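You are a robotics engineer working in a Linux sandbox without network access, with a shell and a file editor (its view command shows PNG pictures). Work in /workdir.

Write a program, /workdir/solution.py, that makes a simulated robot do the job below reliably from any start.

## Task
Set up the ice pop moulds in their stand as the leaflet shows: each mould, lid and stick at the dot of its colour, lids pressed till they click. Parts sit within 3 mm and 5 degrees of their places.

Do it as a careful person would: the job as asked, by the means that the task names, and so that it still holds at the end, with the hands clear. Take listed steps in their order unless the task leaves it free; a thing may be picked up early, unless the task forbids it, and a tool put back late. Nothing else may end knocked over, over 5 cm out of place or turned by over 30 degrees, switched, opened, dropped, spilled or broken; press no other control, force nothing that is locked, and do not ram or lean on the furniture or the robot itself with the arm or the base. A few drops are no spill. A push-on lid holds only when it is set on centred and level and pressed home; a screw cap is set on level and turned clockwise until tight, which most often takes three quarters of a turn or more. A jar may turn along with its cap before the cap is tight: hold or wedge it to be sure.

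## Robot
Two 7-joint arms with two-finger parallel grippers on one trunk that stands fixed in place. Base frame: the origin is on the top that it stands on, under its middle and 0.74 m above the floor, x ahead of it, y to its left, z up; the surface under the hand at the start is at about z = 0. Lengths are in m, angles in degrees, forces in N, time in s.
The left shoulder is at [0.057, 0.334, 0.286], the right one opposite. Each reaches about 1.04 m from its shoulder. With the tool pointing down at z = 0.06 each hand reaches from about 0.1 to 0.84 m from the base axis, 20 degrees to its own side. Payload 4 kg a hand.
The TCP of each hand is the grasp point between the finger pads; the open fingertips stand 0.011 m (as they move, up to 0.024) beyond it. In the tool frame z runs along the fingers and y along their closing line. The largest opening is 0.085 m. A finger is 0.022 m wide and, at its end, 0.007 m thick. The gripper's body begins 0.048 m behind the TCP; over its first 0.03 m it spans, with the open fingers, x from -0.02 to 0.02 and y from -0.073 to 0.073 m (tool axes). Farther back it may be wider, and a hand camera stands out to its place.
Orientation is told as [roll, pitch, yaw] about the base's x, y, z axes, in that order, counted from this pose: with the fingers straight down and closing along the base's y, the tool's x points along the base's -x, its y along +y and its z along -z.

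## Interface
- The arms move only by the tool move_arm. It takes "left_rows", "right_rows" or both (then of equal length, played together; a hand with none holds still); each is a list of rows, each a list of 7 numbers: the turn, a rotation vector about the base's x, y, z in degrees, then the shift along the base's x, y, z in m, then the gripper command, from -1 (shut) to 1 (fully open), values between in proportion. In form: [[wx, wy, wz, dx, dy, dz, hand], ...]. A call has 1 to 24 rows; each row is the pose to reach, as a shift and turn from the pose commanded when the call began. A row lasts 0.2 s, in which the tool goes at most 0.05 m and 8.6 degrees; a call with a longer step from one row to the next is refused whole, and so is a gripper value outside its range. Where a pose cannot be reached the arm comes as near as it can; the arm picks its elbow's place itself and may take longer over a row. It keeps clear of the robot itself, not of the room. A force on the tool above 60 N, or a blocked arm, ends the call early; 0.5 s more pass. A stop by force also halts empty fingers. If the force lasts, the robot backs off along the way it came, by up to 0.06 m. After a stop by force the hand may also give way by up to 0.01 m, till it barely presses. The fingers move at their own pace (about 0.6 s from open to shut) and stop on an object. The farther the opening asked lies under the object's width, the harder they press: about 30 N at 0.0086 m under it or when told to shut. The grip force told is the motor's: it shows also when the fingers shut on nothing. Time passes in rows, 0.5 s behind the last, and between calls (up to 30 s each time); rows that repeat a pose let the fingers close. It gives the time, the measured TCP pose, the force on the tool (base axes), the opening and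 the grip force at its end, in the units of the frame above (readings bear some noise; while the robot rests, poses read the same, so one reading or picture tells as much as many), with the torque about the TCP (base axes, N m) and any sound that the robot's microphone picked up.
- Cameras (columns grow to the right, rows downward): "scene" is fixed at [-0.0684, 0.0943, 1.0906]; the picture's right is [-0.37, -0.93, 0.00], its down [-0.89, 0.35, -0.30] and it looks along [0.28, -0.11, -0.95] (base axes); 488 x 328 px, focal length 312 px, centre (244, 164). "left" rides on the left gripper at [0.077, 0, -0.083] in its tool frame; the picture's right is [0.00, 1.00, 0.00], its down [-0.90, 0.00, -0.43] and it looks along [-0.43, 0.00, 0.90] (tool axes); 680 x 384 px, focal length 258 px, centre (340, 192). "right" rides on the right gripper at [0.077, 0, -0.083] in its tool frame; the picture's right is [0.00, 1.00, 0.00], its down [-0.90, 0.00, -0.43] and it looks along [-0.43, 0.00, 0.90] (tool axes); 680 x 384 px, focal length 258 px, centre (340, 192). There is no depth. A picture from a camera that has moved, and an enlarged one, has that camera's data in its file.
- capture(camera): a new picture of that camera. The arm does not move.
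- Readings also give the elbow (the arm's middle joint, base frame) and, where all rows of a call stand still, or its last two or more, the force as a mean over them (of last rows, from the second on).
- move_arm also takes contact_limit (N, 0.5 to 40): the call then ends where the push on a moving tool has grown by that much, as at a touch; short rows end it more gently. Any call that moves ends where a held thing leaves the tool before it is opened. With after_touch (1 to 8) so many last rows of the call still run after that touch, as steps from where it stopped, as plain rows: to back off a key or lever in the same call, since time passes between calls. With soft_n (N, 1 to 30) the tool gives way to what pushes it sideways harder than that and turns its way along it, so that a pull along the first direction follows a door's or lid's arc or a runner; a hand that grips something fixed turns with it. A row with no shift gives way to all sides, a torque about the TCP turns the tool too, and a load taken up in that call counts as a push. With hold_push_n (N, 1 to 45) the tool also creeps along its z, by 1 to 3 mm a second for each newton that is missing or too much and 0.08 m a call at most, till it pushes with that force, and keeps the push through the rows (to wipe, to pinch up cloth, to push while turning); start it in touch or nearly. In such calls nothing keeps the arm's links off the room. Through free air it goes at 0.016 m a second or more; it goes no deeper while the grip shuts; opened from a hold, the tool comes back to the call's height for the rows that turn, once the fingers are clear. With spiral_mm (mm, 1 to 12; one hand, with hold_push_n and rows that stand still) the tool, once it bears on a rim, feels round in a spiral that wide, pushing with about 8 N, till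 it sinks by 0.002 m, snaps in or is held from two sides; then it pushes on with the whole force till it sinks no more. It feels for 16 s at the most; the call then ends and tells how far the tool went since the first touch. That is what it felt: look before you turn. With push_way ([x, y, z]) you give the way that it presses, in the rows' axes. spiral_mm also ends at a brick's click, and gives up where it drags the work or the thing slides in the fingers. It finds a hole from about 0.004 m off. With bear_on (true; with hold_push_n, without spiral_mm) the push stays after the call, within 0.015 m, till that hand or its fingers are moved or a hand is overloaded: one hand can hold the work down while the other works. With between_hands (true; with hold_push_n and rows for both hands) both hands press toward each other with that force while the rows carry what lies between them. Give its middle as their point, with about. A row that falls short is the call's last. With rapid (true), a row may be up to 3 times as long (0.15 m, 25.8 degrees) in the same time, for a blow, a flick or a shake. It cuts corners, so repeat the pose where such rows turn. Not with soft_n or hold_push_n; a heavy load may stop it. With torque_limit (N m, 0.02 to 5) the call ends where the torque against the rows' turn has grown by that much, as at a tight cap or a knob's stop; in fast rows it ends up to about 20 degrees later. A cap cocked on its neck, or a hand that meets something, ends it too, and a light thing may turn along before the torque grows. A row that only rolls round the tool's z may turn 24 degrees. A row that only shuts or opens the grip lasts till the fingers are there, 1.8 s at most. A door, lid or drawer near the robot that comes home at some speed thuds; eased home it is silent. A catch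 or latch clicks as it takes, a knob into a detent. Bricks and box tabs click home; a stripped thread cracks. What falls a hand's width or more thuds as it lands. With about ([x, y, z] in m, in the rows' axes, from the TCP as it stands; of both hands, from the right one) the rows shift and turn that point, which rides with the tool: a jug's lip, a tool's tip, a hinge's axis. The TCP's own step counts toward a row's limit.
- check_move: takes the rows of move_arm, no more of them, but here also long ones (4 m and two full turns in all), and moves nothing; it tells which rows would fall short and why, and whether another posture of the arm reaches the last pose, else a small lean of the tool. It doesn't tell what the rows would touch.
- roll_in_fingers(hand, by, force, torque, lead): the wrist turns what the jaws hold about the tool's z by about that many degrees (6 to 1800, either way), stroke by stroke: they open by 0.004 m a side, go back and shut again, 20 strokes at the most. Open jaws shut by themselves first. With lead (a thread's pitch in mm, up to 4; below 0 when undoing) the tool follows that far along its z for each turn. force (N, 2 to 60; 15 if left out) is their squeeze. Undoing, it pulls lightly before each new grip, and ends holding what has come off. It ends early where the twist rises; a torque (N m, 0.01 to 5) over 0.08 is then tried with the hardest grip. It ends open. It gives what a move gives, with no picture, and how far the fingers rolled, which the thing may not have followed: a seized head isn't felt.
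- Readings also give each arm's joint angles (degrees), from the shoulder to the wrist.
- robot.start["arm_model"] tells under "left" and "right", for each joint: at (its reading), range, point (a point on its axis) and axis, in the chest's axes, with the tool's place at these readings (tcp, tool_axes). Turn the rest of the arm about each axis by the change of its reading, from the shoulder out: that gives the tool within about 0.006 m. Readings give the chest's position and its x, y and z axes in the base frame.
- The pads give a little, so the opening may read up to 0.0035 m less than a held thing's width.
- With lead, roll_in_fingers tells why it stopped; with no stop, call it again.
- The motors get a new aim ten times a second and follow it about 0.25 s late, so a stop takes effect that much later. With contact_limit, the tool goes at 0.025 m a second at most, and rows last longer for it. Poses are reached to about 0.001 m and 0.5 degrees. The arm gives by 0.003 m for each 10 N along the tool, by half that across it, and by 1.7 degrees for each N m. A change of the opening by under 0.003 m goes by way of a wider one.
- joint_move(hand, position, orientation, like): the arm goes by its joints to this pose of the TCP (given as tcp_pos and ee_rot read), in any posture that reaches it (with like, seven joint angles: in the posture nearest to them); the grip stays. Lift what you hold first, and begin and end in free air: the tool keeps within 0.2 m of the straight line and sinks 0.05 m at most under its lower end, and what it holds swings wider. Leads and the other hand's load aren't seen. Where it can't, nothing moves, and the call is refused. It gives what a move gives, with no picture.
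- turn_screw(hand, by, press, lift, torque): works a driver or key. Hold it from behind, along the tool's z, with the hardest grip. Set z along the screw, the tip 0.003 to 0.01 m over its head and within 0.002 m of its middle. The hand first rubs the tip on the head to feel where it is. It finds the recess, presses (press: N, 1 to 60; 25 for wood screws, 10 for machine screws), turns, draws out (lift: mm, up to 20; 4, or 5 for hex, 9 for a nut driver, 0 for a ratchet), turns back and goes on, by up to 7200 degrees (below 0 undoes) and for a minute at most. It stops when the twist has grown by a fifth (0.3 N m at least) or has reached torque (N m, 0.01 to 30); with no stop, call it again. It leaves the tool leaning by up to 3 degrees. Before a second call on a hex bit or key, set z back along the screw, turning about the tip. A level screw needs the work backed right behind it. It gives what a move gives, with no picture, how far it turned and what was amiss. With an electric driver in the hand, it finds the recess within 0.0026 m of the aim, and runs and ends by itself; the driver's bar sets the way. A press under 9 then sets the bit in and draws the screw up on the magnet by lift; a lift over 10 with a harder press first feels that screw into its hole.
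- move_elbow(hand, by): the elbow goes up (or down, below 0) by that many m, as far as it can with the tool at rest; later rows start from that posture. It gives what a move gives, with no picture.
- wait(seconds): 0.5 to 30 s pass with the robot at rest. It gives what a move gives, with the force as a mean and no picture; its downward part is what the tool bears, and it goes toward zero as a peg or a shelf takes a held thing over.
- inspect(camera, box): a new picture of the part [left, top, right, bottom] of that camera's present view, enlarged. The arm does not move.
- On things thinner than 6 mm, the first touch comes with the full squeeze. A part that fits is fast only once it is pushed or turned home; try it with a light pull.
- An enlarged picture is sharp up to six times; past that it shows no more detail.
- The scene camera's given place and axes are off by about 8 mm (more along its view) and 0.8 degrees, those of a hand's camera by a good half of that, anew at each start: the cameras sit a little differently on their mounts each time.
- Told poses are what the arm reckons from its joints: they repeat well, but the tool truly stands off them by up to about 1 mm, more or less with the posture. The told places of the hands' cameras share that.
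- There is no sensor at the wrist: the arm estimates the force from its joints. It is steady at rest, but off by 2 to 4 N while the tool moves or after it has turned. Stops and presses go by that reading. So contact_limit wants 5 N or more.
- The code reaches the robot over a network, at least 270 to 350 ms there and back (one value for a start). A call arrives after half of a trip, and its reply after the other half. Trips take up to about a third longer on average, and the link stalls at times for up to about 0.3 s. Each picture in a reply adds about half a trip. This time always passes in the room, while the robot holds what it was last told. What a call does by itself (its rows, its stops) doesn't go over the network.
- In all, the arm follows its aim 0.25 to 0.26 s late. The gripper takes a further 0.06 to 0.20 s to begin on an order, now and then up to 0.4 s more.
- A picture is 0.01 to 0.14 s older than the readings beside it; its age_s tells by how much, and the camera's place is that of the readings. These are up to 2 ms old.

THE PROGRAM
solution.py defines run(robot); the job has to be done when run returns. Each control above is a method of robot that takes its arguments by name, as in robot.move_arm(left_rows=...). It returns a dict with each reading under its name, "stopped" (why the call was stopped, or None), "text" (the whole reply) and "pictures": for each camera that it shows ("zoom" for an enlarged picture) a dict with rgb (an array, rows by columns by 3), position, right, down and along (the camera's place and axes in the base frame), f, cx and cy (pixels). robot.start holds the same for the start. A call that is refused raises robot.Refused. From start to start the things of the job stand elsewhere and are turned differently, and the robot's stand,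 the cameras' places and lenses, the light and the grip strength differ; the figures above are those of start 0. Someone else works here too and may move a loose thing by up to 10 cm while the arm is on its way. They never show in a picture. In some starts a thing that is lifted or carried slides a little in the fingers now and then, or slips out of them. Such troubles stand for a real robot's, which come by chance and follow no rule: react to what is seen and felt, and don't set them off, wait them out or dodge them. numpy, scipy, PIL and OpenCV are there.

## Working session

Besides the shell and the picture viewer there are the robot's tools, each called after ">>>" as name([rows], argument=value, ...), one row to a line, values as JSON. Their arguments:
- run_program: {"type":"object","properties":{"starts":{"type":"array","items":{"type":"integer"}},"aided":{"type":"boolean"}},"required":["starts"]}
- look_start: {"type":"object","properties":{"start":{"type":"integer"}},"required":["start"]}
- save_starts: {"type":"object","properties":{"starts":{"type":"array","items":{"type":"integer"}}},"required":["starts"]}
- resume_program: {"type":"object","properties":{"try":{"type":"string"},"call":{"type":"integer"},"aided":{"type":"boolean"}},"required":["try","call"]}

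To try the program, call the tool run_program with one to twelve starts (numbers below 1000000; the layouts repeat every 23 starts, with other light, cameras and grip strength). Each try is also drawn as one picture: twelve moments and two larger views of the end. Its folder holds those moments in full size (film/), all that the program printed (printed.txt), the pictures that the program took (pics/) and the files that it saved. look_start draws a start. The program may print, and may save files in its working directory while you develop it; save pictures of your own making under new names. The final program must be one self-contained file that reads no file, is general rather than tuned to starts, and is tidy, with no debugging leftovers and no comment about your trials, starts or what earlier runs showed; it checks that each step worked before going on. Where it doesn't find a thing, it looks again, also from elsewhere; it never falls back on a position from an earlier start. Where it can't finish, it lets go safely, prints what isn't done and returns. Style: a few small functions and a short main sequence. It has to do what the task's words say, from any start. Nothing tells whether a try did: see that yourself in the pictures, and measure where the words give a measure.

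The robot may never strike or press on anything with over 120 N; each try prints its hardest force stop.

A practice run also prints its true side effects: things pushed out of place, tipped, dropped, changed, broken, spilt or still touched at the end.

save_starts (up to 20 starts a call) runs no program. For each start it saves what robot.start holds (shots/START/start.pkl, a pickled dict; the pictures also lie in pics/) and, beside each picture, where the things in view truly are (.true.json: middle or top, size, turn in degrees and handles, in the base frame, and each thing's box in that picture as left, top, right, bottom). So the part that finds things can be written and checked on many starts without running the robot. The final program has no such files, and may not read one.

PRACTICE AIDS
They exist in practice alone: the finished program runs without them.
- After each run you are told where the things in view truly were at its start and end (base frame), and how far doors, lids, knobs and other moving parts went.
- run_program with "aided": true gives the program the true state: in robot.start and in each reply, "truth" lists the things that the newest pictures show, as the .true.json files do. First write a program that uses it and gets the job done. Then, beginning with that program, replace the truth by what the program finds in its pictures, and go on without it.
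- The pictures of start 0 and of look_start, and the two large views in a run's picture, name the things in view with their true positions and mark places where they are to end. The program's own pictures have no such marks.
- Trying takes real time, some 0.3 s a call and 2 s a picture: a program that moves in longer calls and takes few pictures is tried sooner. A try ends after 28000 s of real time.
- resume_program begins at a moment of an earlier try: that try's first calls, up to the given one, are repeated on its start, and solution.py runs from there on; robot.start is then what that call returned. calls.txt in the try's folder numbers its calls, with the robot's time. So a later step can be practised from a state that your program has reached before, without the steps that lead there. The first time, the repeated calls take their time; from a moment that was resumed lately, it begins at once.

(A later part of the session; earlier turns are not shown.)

```bash
cd /workdir && cat src/i_work.py
```

```text
# ---------------------------------------------------------------- taking and fitting a part

DRAG, TOUCH, PRESS = 5.0, 8.0, 35.0
TRIES, PATIENCE = 10, 20


def sight(scene, hand, part, reach):
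    """Measures a part that lies under the hand."""
    view, screens = hand.look(apply(part.pose, part.shape.points)), scene.bodies(part)
    starts = [(raised(part.pose, rise * MM), slack) for rise, slack in ((0, 1), (0, 5), (2, 5), (-2, 5))]
    pose, share = best_fit(settle(part.shape, start, [view], reach, part.kind.doubt, screens, slack)
                           for start, slack in starts)
    if share < 0.6 or part.paint_seen(pose, [view], screens)[0] < 0.3:
        part.pose = None
        raise Trouble("it is not where it was")
    part.pose = pose


def squared(held):
    """A part's pose in the tool frame, moved to lie flat against the pads and midway between them."""
    axis = held[:3, np.abs(held[1, :3]).argmax()]
    held = held.copy()
    held[:3, :3] = Rotation.from_rotvec(np.cross(axis * np.sign(axis[1]), [0, 1, 0])).as_matrix() @ held[:3, :3]
    held[1, 3] = 0.0
    return held


def check_hold(hand, plan):
    if abs(hand.opening - plan.grasp.width) > 4 * MM:
        raise Trouble("it is not between the fingers")


def approach(scene, part, plan):
    """Brings the hand to above a part, and measures the part from there."""
    hand = plan.space.hand
    scene.park(scene.other(hand))
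    hand.set_opening(plan.opening)
    scene.travel(hand, raised(part.pose @ plan.grasp.tool, HOVER, plan.way))
    sight(scene, hand, part, 8)


def drag(scene, part, plan):
    """Sets the shut fingers on a part and draws it along the table."""
    hand, step = plan.space.hand, plan.goal @ inv(part.pose)
    approach(scene, part, plan)
    touch = part.pose @ plan.grasp.tool
    hand.follow([raised(touch, 0.03, plan.way), raised(touch, 0.005), raised(touch, -0.006)], contact_limit=TOUCH)
    if gap(hand.pose, touch)[0] > 5 * MM:
        raise Trouble("the fingers don't come to bear on it")
    hand.follow([step @ hand.pose], speed=0.1, hold_push_n=DRAG, push_way=[0, 0, -1])
    hand.rise(HOVER)


def fetch(scene, part, plan):
    """Takes a part up, by pictures from above it and from around it."""
    hand, tool = plan.space.hand, plan.grasp.tool
    approach(scene, part, plan)
    hand.follow([raised(part.pose @ tool, 0.03, plan.way), part.pose @ tool], contact_limit=TOUCH)
    sight(scene, hand, part, 3)
    if gap(hand.pose, part.pose @ tool)[0] > 1.2 * MM:
        hand.follow([part.pose @ tool], contact_limit=TOUCH)
    if gap(hand.pose, part.pose @ tool)[0] > 3 * MM:
        raise Trouble("the fingers don't get round it")
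    hand.load, hand.held = part, squared(inv(hand.pose) @ part.pose)
    part.origin, part.pose = part.pose, None
    hand.set_opening(0.0)
    check_hold(hand, plan)
    hand.go([raised(hand.pose, 0.045, plan.way)], speed=0.5)
    check_hold(hand, plan)


def measure_load(hand, view):
    """Finds how the part sits in the fingers, where it may have slid and turned."""
    pivot = view.tool @ shift(0, 0, tip_reach(hand.opening) - 6 * MM)
    last = inv(pivot) @ view.tool @ squared(hand.held)
    starts = [(0, None)] + [(angle, [10, 0, 10, 0, 5, 0]) for angle in (0, 8, -8, 16, -16, 25, -25, 35, -35)]
    pose, share = best_fit(fit(hand.load.shape, pivot @ turn("y", angle) @ last, [view], [3, 0.7, 3, 0.5, 4, 0.4],
                               search, (), pivot) for angle, search in starts)
    if share < 0.65:
        raise Trouble("it doesn't show clearly in the fingers")
    hand.held = inv(view.tool) @ pose
    view.screens.append((hand.load.shape, pose))


def set_down(scene, plan, goal):
    """Lowers the held part onto the table, or back to where it was taken from, and lets go."""
    hand = plan.space.hand
    scene.travel(hand, raised(goal @ inv(hand.held), HOVER))
    check_hold(hand, plan)
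    with contextlib.suppress(Trouble):
        measure_load(hand, hand.look(apply(hand.pose @ hand.held, hand.load.shape.points)))
    hand.follow([raised(goal @ inv(hand.held), height) for height in (0.04, -0.002)], contact_limit=TOUCH)
    hand.release(plan.opening)


def sight_stand(scene, hand, vantages):
    """Measures the stand from the given tool poses."""
    views = []
    for vantage in vantages:
        scene.travel(hand, vantage)
        views.append(hand.look())
        views[-1].screens.append((hand.load.shape, hand.pose @ hand.held))
    pose, share = settle(scene.rack().shape, scene.stand.pose, views, 8, 3, scene.bodies(scene.stand, *scene.seated()))
    if share < 0.45:
        raise Trouble("the stand is not where it was")
    scene.place(scene.stand, pose)


def line_up(scene, part, plan):
    """Brings the held part to just above its support, by pictures of both; returns the pose it is to reach."""
    hand, support = plan.space.hand, part.support
    seat = inv(support.home) @ part.home if support is not scene.stand else part.home

    def over(height):
        return raised(base @ seat, part.kind.depth + height) @ inv(hand.held)

    base = support.pose
    sight_stand(scene, hand, plan.space.side_steps(over(0.035), base) if part is scene.plate else [over(0.035)])
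    base, views = support.pose, []
    scene.travel(hand, over(0.035))
    for attempt in range(5):
        check_hold(hand, plan)
        mouth = apply(raised(base @ seat, part.kind.depth), ring(0, 50, 70))
        views.append(hand.look(np.vstack([apply(hand.pose @ hand.held, part.shape.points), mouth])))
        measure_load(hand, views[-1])
        if part is not scene.plate:
            searches = [None] + [[reach, reach, 0, 0, 0, 0.7 if support is scene.plate else 3] for reach in (3, 7)]
            base, share = best_fit(fit(support.shape, base, views, [2, 2, 0.7, 0.3, 0.3, 2], search,
                                       scene.bodies(support)) for search in searches)
            if share < 0.65:
                raise Trouble("its place doesn't show clearly")
        miss = apply(over(0.005) @ hand.held, part.shape.points) - apply(hand.pose @ hand.held, part.shape.points)
        if attempt and np.abs(miss[:, :2]).max() < part.kind.play:
            break
        hand.go([over(0.012), over(0.005)], contact_limit=TOUCH)
    return base @ seat


def insert(scene, part, plan):
    """Lowers the held part into its place and presses a lid till it clicks; returns the pose it has reached."""
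    hand = plan.space.hand
    seat = line_up(scene, part, plan)
    home, hand.clicked = seat @ inv(hand.held), False
    hand.follow([raised(home, -0.006)], contact_limit=TOUCH)
    check_hold(hand, plan)
    if hand.pose[2, 3] > home[2, 3] + 3 * MM and not hand.clicked:
        raise Trouble("it doesn't go in")
    if part.shape is LID:
        touch = hand.pose
        hand.follow([raised(touch, -0.016)], contact_limit=PRESS / 2 if hand.clicked else PRESS)
        hand.follow([touch])
        if not hand.clicked:
            raise Trouble("it doesn't click")
    return seat


def is_at(pose, seat):
    return pose is not None and any(gap(pose, goal)[0] < 3 * MM and gap(pose, goal)[1] < 4
                                    for goal in (seat, seat @ HALF_TURN))


def check_seat(scene, hand, part, seat):
    """Looks whether a part that was let go sits in its place; in doubt, from several sides."""
    view, screens = hand.look(apply(seat, part.shape.points)), scene.bodies(part)
    pose, share = best_fit(fit(part.shape, seat, [view], [1, 1, 2, 1, 1, 2], search, screens)
                           for search in (None, [3, 3, 5, 0, 0, 0]))
    if share < 0.6 or not is_at(pose, seat):
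        pose = scene.examine(part, seat)
    if pose is None and part.paint_seen(seat, [view], screens)[0] > 0.5:
        pose = seat
    if not is_at(pose, seat):
        part.pose = pose
        raise Trouble("it doesn't sit in its place")


def fit_in(scene, part, plan):
    """Puts the held part in its place, with a second go if need be, lets go and checks that it stays there."""
    hand = plan.space.hand
    part.home = inv(scene.stand.pose) @ plan.goal
    try:
        seat = insert(scene, part, plan)
    except Trouble:
        check_hold(hand, plan)
        hand.rise(max(0.0, plan.goal[2, 3] + part.kind.depth + 0.035 - (hand.pose @ hand.held)[2, 3]))
        seat = insert(scene, part, plan)
    hand.set_opening(plan.grasp.width + RELEASE)
    hand.load, part.pose = None, seat
    hand.follow([raised(hand.pose, 0.045)], speed=0.6)
    check_seat(scene, hand, part, seat)
    part.seated = True


def let_go(scene, plan):
    """After a mishap: puts back what the hand still holds, or else down, and draws the open hand away."""
    hand = plan.space.hand
    part = hand.load
    with contextlib.suppress(Trouble):
        if part:
            check_hold(hand, plan)
            set_down(scene, plan, part.origin)
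            part.pose = part.origin
            return
    with contextlib.suppress(Trouble):
        if hand.load and hand.opening > 2 * MM:
            hand.follow([raised(hand.pose, -part.shape.lowest(hand.pose @ hand.held))], contact_limit=TOUCH)
    with contextlib.suppress(Trouble):
        hand.release(plan.opening)


def install(scene, part):
    """Brings a part to its place; after each mishap the table is looked over and a new plan is made."""
    failed, unsure = [], False
    for _ in range(TRIES):
        if scene.mishaps >= PATIENCE:
            return
        plan = None
        try:
            if unsure or part.pose is None:
                scene.search()
            if part.pose is None:
                raise Trouble("it is not to be seen")
            plan, direct = choose(scene.spaces(part), part, scene.stand.pose @ part.home, failed)
            if plan.grasp.width == 0:
                drag(scene, part, plan)
            else:
                fetch(scene, part, plan)
                if direct:
                    return fit_in(scene, part, plan)
                set_down(scene, plan, plan.goal)
            part.pose, unsure = scene.examine(part, plan.goal), False
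        except Trouble as trouble:
            print(f"{part.name}: {trouble}")
            scene.mishaps += 1
            if plan is None and (unsure or part.pose is None):
                return
            unsure = True
            if plan:
                let_go(scene, plan)
                failed.append(plan)


def run(robot):
    scene = Scene(robot)
    try:
        scene.first_survey()
        for stage in scene.stages:
            for part in stage + stage:
                if not part.seated and (part is scene.plate or part.support.seated):
                    install(scene, part)
        for hand in scene.hands:
            scene.park(hand)
    except Trouble as trouble:
        print(f"Stopped: {trouble}")
    undone = [part.name for part in scene.parts if not part.seated]
    print("Not in place: " + ", ".join(undone) if undone else "All parts are in place.")
```

View /workdir/runs/023_start216/film.png

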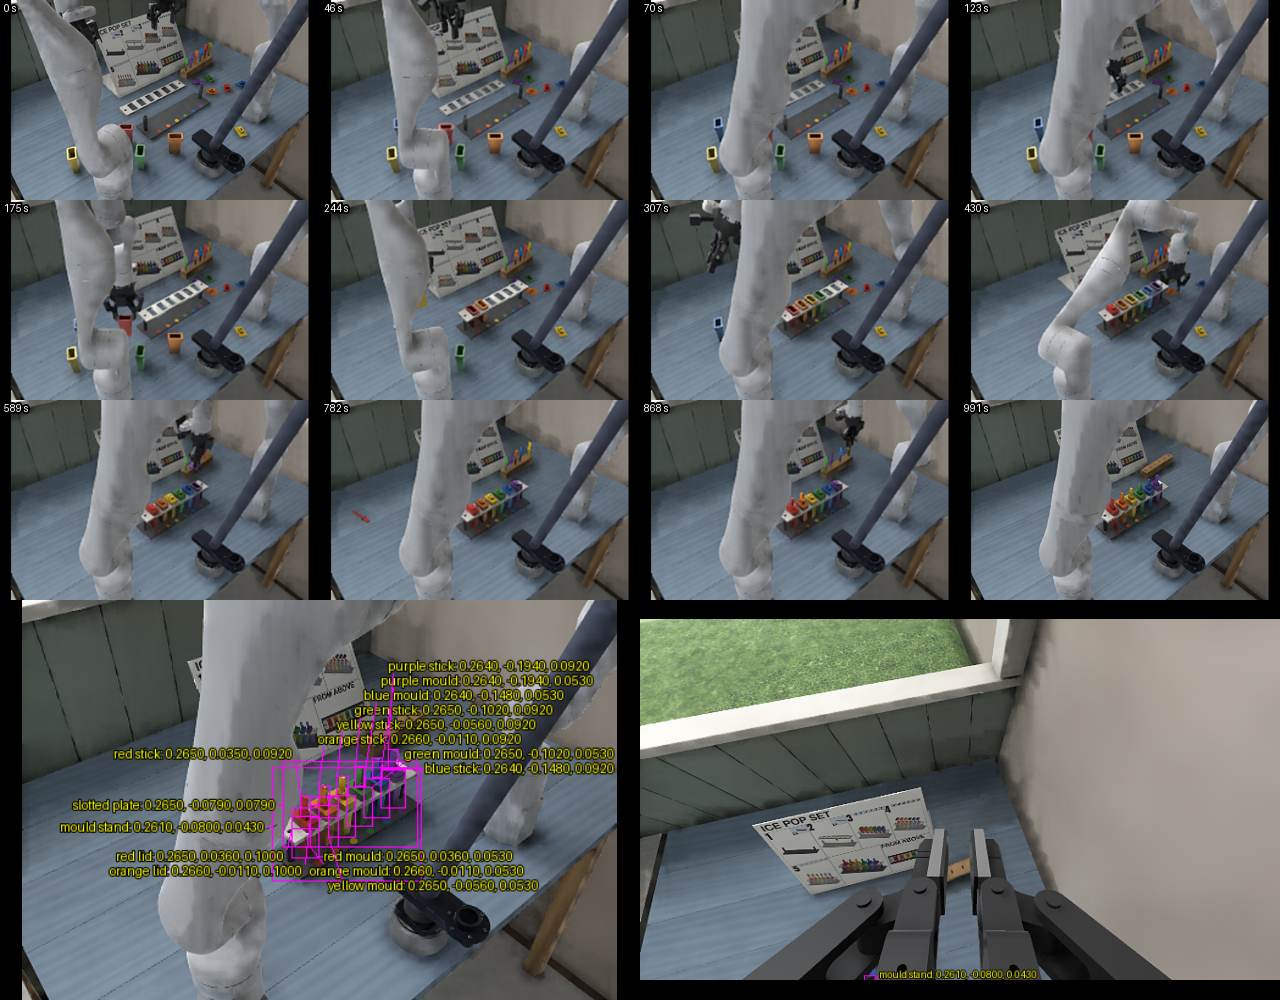

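```bash
cd /workdir && cat src/g_plan.py; ls runs/023_start216 runs/023_start216/film
```

```text
# ---------------------------------------------------------------- room for an arm

LINK_RADIUS = 0.056
PARKED = np.array([-15.0, -20, 0, 60, 0, 90, 0])
STEEPEST = 57

Way = collections.namedtuple("Way", "postures room merit")


def link_points(side, joints, start=0.4):
    """Points along the middle of the arm, from a share of the upper arm to the back of the hand."""
    tool, (top, elbow, wrist) = forward(side, joints)
    corners = np.array([top + start * (elbow - top), elbow, wrist, apply(tool, np.array([0, 0, -0.2]))])
    return np.vstack([corners, along(corners[:-1], corners[1:], 0.04)[0]])


def strain(joints):
    """A cost for joints near their ends, for a nearly straight wrist or elbow, and for reaching round the mast."""
    room = np.r_[(JOINT_LIMITS - np.abs(joints)) / [30, 20, 30, 8, 30, 10, 45], (joints[[3, 5]] - [20, 10]) / 20]
    cost = 1.5 * (np.maximum(0, 1 - room) ** 2).sum() + 0.3 * (joints[6] / 90) ** 2
    return np.inf if room.min() < 0 else cost + np.interp(joints[0], [60, 80, 105, 165], [0, 1, 1, 25])


class Space:
    """The room that a hand has among `bodies` and the other arm; beyond the table's `outline` there may be walls."""

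    def __init__(self, hand, bodies, other_joints, outline):
        self.hand, self.side, self.outline = hand, hand.side, outline
        other = forward(-hand.side, other_joints)[0]
        self.bodies = [*bodies, (HAND_BACK, other), (fingers(60), other),
                       *((BALL, shift(*point)) for point in link_points(-hand.side, other_joints, 0.15))]
        self.middles = np.array([apply(pose, shape.middle) for shape, pose in self.bodies])
        self.radii = np.array([shape.radius for shape, _ in self.bodies])

    def clearances(self, points, cap):
        """The distances, up to `cap`, from the points to the table and to the bodies that are near."""
        gaps = [points[:, 2].min()]
        apart = np.linalg.norm(self.middles - np.clip(self.middles, points.min(0), points.max(0)), axis=1)
        for shape, pose in itertools.compress(self.bodies, apart < self.radii + cap):
            local = (points - pose[:3, 3]) @ pose[:3, :3]
            local = local[(np.abs(local - shape.middle) < shape.half + cap).all(1)]
            gaps.append(shape.distance(local).min(initial=cap) if len(local) else cap)
        return np.minimum(gaps, cap)

    def leeway(self, points, cap):
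        """The least distance, up to `cap`, from the points to the bodies."""
        return min(self.clearances(points, cap)[1:], default=cap)

    def crowding(self, points, least, ample):
        """A cost that rises as the points come nearer than `ample` to anything, without end at `least`."""
        gaps = self.clearances(points, ample)
        return np.inf if gaps.min() < least else (((ample - gaps) / (ample - least)) ** 2).sum()

    def outmost(self, joints):
        """How far the arm stands out beyond the table, not counting the elbow as it folds back."""
        tool, (_, elbow, wrist) = forward(self.side, joints)
        elbow[0] = max(elbow[0], 0.06)
        return max(overhang(self.outline, apply(tool, HAND_BACK.points)).max(),
                   overhang(self.outline, np.array([elbow, wrist])).max() + LINK_RADIUS)

    def posture_cost(self, joints):
        if joints is None or strain(joints) == np.inf:
            return np.inf
        links = self.crowding(link_points(self.side, joints), LINK_RADIUS + 0.005, LINK_RADIUS + 0.04)
        return strain(joints) + links + (max(0, self.outmost(joints) + 0.02) / 0.05) ** 2

    def easiest(self, tools):
        """The cost and the swivel of the elbow's best place for some tool poses."""
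        best = np.inf, 0
        for swivel in (0, 25, -25, 50, -50):
            cost = abs(swivel) / 30
            for tool in tools:
                if cost < best[0]:
                    cost += self.posture_cost(backward(self.side, tool, swivel)) / len(tools)
            best = min(best, (cost, swivel))
        return best

    def reach_cost(self, tool, rise, way=UP):
        """The cost of the arm's coming down to a tool pose from `rise` above it."""
        if tilt_of(tool @ DOWN) > STEEPEST:
            return np.inf
        tools = tool, raised(tool, rise, way)
        cost = sum(self.crowding(apply(pose, HAND_BACK.skin), 6 * MM, 30 * MM) for pose in tools) / 2
        return cost + self.easiest(tools)[0] if cost < np.inf else cost

    def view_cost(self, tool):
        """The cost of holding the open hand at a tool pose, well clear of everything."""
        points = apply(tool, fingers(round(FULL_OPENING / MM)).skin)
        return self.crowding(points, 15 * MM, 30 * MM) + self.reach_cost(tool, 0.01)

    def finger_cost(self, tool, opening, way=UP):
        points = apply(tool, fingers(round(opening / MM)).skin)
        return self.crowding(np.vstack([points, points + 0.03 * way]), 0.6 * MM, 10 * MM)

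    def side_steps(self, tool, frame):
        """Tool poses to either side of `tool` along the y of `frame`, as far as there is room for hand and load."""
        skin, tools = self.hand.skin(), []
        for sign in (-1, 1):
            steps = [shift(*frame[:3, :2] @ [x, sign * y]) @ tool for y in (0.075, 0.055) for x in (0, 0.06, -0.06)]
            tools += [step for step in steps
                      if self.leeway(apply(step, skin), 0.02) > 0.015 and self.reach_cost(step, 0.01) < np.inf][:1]
        return tools or [tool]

    def free_rise(self, tool, height):
        """How far the hand can go straight up from a tool pose, till all of it and its load are at `height`."""
        wanted = max(0.0, height - apply(tool, self.hand.skin())[:, 2].min())
        own = apply(tool, np.vstack([self.hand.body()[0].skin, HAND_BACK.skin]))
        least, reached = min(self.clearances(own, 0.006)) - 0.002, 0.0
        for rise in np.linspace(0, wanted, 2 + int(wanted / 0.02))[1:]:
            if self.easiest([raised(tool, rise)])[0] == np.inf or min(self.clearances(own + rise * UP, 0.006)) < least:
                break
            reached = rise
        return reached

    def least_room(self, postures, enough):
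        """The closest that the arm comes to anything on its way through the postures; it stops under `enough`."""
        room, points = 0.02, self.hand.skin()
        bounds = max(0.01, self.outmost(postures[0]), self.outmost(postures[-1])) + 0.02
        steps = np.vstack([joint_steps(start, end) for start, end in zip(postures, postures[1:])])
        for joints in steps[:-1]:
            skin = apply(forward(self.side, joints)[0], points)
            room = min(room, skin[:, 2].min() - 0.02, bounds - self.outmost(joints), *self.clearances(skin, 0.02),
                       *self.clearances(link_points(self.side, joints), LINK_RADIUS + 0.02) - LINK_RADIUS + 0.005)
            if room < enough:
                break
        return room

    def route(self, goal):
        """Postures that lead from the present one to one straight above a tool pose, clear of everything."""
        start, random = self.hand.joints, np.random.default_rng(0)
        back = [start, *self.hand.trail[::-1]]

        def better(way, postures):
            detour = np.abs(np.diff(postures, axis=0)).sum() - np.abs(postures[-1] - start).sum()
            price = 0.03 * MM * detour + MM * (len(postures) - 3)
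            room = self.least_room(postures, way.merit + price)
            return max(way, Way(postures, room, room - price), key=lambda each: each.merit)

        way = Way(None, -1.0, -1.0)
        for height in (CRUISE, 0.17, 0.23, 0.31):
            if way.room < 0.012:
                first, last = (raised(tool, self.free_rise(tool, height)) for tool in (self.hand.pose, goal))
                up = backward(self.side, first, self.easiest([first])[1]) if height > CRUISE else None
                end = backward(self.side, last, self.easiest([goal, last])[1])
                if end is not None:
                    for lead in [[start] if up is None else [start, up]] + [back] * (height > 0.2):
                        way = better(way, [*lead, (lead[-1] + end) / 2, end])
        for _ in range(300 if way.postures else 0):
            middle = way.postures[-2] + random.normal(size=7) * [8, 8, 0, 8, 8, 10, 15]
            if way.room < 0.01 and strain(middle) < 3 and tilt_of(forward(self.side, middle)[0] @ DOWN) < 65:
                way = better(way, [*way.postures[:-2], middle, way.postures[-1]])
        if way.room < 0.003:
            raise Trouble(f"there is no clear way for the {self.hand.name} hand")
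        return way.postures


# ---------------------------------------------------------------- choosing grasps

CRUISE, HOVER, RELEASE = 0.125, 0.05, 0.006
LEANS = (0, 12, -12, 24, -24, 35, -35, 45, -45)
PAD_POINTS = np.array([[x, 0, -z] for x in np.linspace(-0.011, 0.011, 23) for z in np.linspace(0, 0.02, 21)])
HALF_TURN = turn("z", 180)

Grasp = collections.namedtuple("Grasp", "tool width cost")
Plan = collections.namedtuple("Plan", "space grasp opening way goal cost")


class Kind:
    """How a kind of part is gripped and fitted (mm, degrees).

    Standing, it is gripped from `floor` up; `widths` maps the turn of the closing line to the width across it,
    the preferred one first. Fallen, it is gripped at the height `waist`, where it has the `girths`. Each of the
    `tilts` is an axis, an angle at which it can be let go over the table, and the angle it comes to rest at.
    It goes `depth` into its support when lined up within `play`. Its turn as seen from afar may be off by `doubt`.
    """

    def __init__(self, shape, floor, widths, waist, girths, tilts, depth, play, doubt):
        self.shape, self.waist, self.girths, self.tilts = shape, waist * MM, girths, tilts
        self.floor, self.depth, self.play, self.doubt = floor * MM, depth * MM, play * MM, doubt
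        self.grasps = []
        for (rank, spin), flip, lean in itertools.product(enumerate(widths), (0, 180), LEANS):
            width, tool = widths[spin] * MM, turn("z", spin + flip) @ DOWN @ turn("y", lean)
            pad = apply(tool, PAD_POINTS + tip_reach(width) * UP)
            rise = self.floor - pad[:, 2].min()
            x, y, _ = pad[pad[:, 2] + rise < 2 * shape.half[2]].mean(0)
            self.grasps.append(Grasp(shift(-x, -y, rise) @ tool, width, 0.4 * rank + abs(lean) / 20))

    def waist_grasps(self, pose, space):
        """Grasps for a fallen part, each lifted just enough for the fingers to clear what the part lies on."""
        for spin, flip, lean in itertools.product(self.girths, (0, 180), range(-180, 180, 10)):
            width = self.girths[spin] * MM
            tool = shift(z=self.waist) @ turn("z", spin + flip) @ DOWN @ turn("y", lean)
            tool = tool @ shift(z=7 * MM - tip_reach(width))
            slant, closing = tilt_of(pose @ tool @ DOWN), tool[:3, 1]
            up = unit(pose[2, :3] - closing * (pose[2, :3] @ closing))
            for lifted in (raised(tool, lift * MM, up) for lift in range(12 if slant < STEEPEST else 0)):
                pad = apply(lifted, PAD_POINTS + [0, width / 2 - 0.5 * MM, tip_reach(width) - MM])
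                area = (self.shape.distance(pad) < 0).sum()
                if area > 15 and space.finger_cost(pose @ lifted, width + RELEASE, -(pose @ tool)[:3, 2]) < np.inf:
                    yield Grasp(lifted, width, slant / 40 + 60 / area)
                    break


def plans_for(spaces, pose, grasp, way, openings):
    """A grasp of a part that is at `pose` as a plan for each hand that can get there; they have no goal yet."""
    tool = pose @ grasp.tool
    cost, opening = min((spaces[0].finger_cost(tool, opening, way) + 0.3 * rank, opening)
                        for rank, opening in enumerate(openings))
    plans = [Plan(space, grasp, opening, way, None, grasp.cost + cost + space.reach_cost(tool, HOVER + 0.02, way))
             for space in spaces if cost < np.inf]
    return [plan for plan in plans if plan.cost < np.inf]


def picks(spaces, part, pose):
    """The ways for either hand to take a part that is at `pose`, cheapest first."""
    if part.shape.lowest(pose) < 4 * MM:
        pose = raised(pose, -part.shape.lowest(pose))
    plans, tilt = [], tilt_of(pose)
    for grasp in part.kind.grasps * int(tilt < 30) + list(part.kind.waist_grasps(pose, spaces[0]) if tilt > 10 else []):
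        way = -(pose @ grasp.tool)[:3, 2] if tilt > 10 else UP
        plans += plans_for(spaces, pose, grasp, way, [grasp.width + 0.014, grasp.width + RELEASE])
    return sorted(plans, key=lambda plan: plan.cost)


def presses(spaces, part):
    """The ways for either hand to set its shut fingers on top of a part, cheapest first."""
    skin, tips, plans = apply(part.pose, part.shape.skin), pads(0.0).points, []
    for share, yaw, lean in itertools.product((0.3, 0.7), range(0, 360, 30), (0, 20, -20, 40, -40)):
        spot = apply(part.pose, 2 * share * part.shape.middle)
        spot[2] = skin[np.linalg.norm(skin[:, :2] - spot[:2], axis=1) < 0.012, 2].max()
        tool = upright_tool(0, 0, 0, yaw) @ turn("y", lean)
        points = apply(tool, tips)
        tool = shift(*spot - points[points[:, 2] < points[:, 2].min() + 0.1 * MM].mean(0)) @ tool
        touch = Grasp(inv(part.pose) @ tool, 0.0, 4 + abs(lean) / 40)
        plans += plans_for(spaces, part.pose, touch, -tool[:3, 2], [0.0])
    return sorted(plans, key=lambda plan: plan.cost)


def cheapest(plans, goals, rise):
    """The best way to carry on one of the plans, so that the part comes down to one of the goals from `rise`."""
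    best = Plan(*[None] * 5, np.inf)
    for plan, goal in itertools.product(plans, goals):
        cost, tool = plan.cost, goal @ plan.grasp.tool
        if cost < best.cost:
            cost += plan.space.reach_cost(tool, rise)
        if cost < best.cost:
            cost += plan.space.finger_cost(tool, plan.grasp.width + RELEASE)
        if cost < best.cost:
            best = plan._replace(goal=goal, cost=cost)
    return best


def relays(plans, part, space):
    """Plans to let a part go over a free patch of the table, each with the pose that it comes to rest in."""
    random, lying = np.random.default_rng(0), shift(*-part.pose[:3, 3]) @ part.pose
    attitudes = [(turn(axis, sign * tilt), turn(axis, sign * rest))
                 for axis, tilt, rest in part.kind.tilts for sign in (1, -1)[:1 + (tilt > 0)]] + [(lying, lying)]
    for _ in range(200):
        place = shift(random.uniform(0.15, 0.75), random.uniform(-0.5, 0.5)) @ turn("z", random.uniform(0, 360))
        under_open_sky = space.leeway(apply(place, 0.3 * UP[None]), 0.16) > 0.15
        for attitude in attitudes * int(under_open_sky):
            poses = [place @ a @ shift(*-part.shape.middle) for a in attitude]
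            release, rest = (raised(pose, MM - part.shape.lowest(pose)) for pose in poses)
            points = apply(release, part.shape.skin)
            if overhang(space.outline, points).max() < -0.1 and space.leeway(points, 0.035) > 0.03:
                yield cheapest(plans, [release], HOVER), rest


def drags(spaces, part, failed):
    """Plans to draw a part out along the table, each with the pose that it ends in."""
    space, plans, skin = spaces[0], distrusted(presses(spaces, part), failed), apply(part.pose, part.shape.skin)
    for heading, length in itertools.product(range(0, 360, 30), (0.04, 0.09)):
        step = length * turn("z", heading)[:3, 0]
        path = np.vstack([skin + share * step for share in np.linspace(0.2, 1, 5)])
        if skin[:, 2].min() < 0.012 and overhang(space.outline, path).max() < -0.05 and space.leeway(path, MM) > -MM:
            halfway, end = (shift(*share * step) @ part.pose for share in (0.5, 1))
            clear = [plan for plan in plans[:40] if space.finger_cost(halfway @ plan.grasp.tool, 0.0) < np.inf]
            yield cheapest(clear, [end], HOVER), end


def hindrance(part, grasp):
    """A cost for fitting a part with fingers that reach down to its support, or with a camera that it blinds."""
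    if pads(grasp.width).lowest(grasp.tool) < min(part.kind.floor, part.kind.depth) - 0.5 * MM:
        return np.inf
    sight = unit((grasp.tool @ MOUNT)[:3, 3] - 2 * part.shape.middle)
    return 8 * max(0.0, 1 - np.arccos(sight[2]) / (22 * DEG))


def seating(plans, part, seat):
    """The best of the plans, carried on to the part's seat."""
    plans = [plan._replace(cost=plan.cost + hindrance(part, plan.grasp)) for plan in plans]
    return cheapest(plans, [seat, seat @ HALF_TURN], part.kind.depth + 0.035)


def prospect(spaces, part, pose, seat):
    """About what it costs to bring a part from `pose` to its seat, at once or by way of turning it on the table."""
    plans = picks(spaces, part, pose)
    turned = [12 + plan.cost + max(0, tilt_of(plan.grasp.tool @ DOWN) - 35) / 8 for plan in plans]
    return min([seating(plans, part, seat).cost, *turned])


def distrusted(plans, failed):
    """The plans, made dearer for a hand that has failed, the more so in a like grasp."""
    def surcharge(plan):
        alike = [gap(plan.grasp.tool, old.grasp.tool)[1] < 30 for old in failed if old.space.hand is plan.space.hand]
        return 0.5 * len(alike) + 1.5 * sum(alike)

    return [plan._replace(cost=plan.cost + surcharge(plan)) for plan in plans]


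def choose(spaces, part, seat, failed):
    """The plan for a part: straight to its seat or, where that is hard, first to a better place on the table.

    Also tells which of the two it is.
    """
    plans = [plan._replace(cost=plan.cost + 0.3 * (plan.space.hand.pose[2, 3] > 0.5))
             for plan in distrusted(picks(spaces, part, part.pose), failed)]
    best = direct = seating(distrusted(plans, failed), part, seat)
    for bar, moves in ((7, relays(plans, part, spaces[0])), (15 if failed else 30, drags(spaces, part, failed))):
        ranked = sorted(moves if best.cost > bar else [], key=lambda entry: entry[0].cost + tilt_of(entry[1]) / 15)
        for move, rest in ranked[:16]:
            if move.cost + 4 < best.cost:
                move = move._replace(cost=move.cost + 2 + prospect(spaces, part, rest, seat))
                best = min(best, move, key=lambda plan: plan.cost)
    if best.cost == np.inf:
        raise Trouble("no hand can get at it")
    return best, best is direct
runs/023_start216:
calls.txt
film
film.png
log.pkl
notes.txt
pics
printed.txt
solution.py

runs/023_start216/film:
00_0s.png
01_46s.png
02_70s.png
03_123s.png
04_175s.png
05_244s.png
06_307s.png
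07_430s.png
08_589s.png
09_782s.png
10_868s.png
11_991s.png
```

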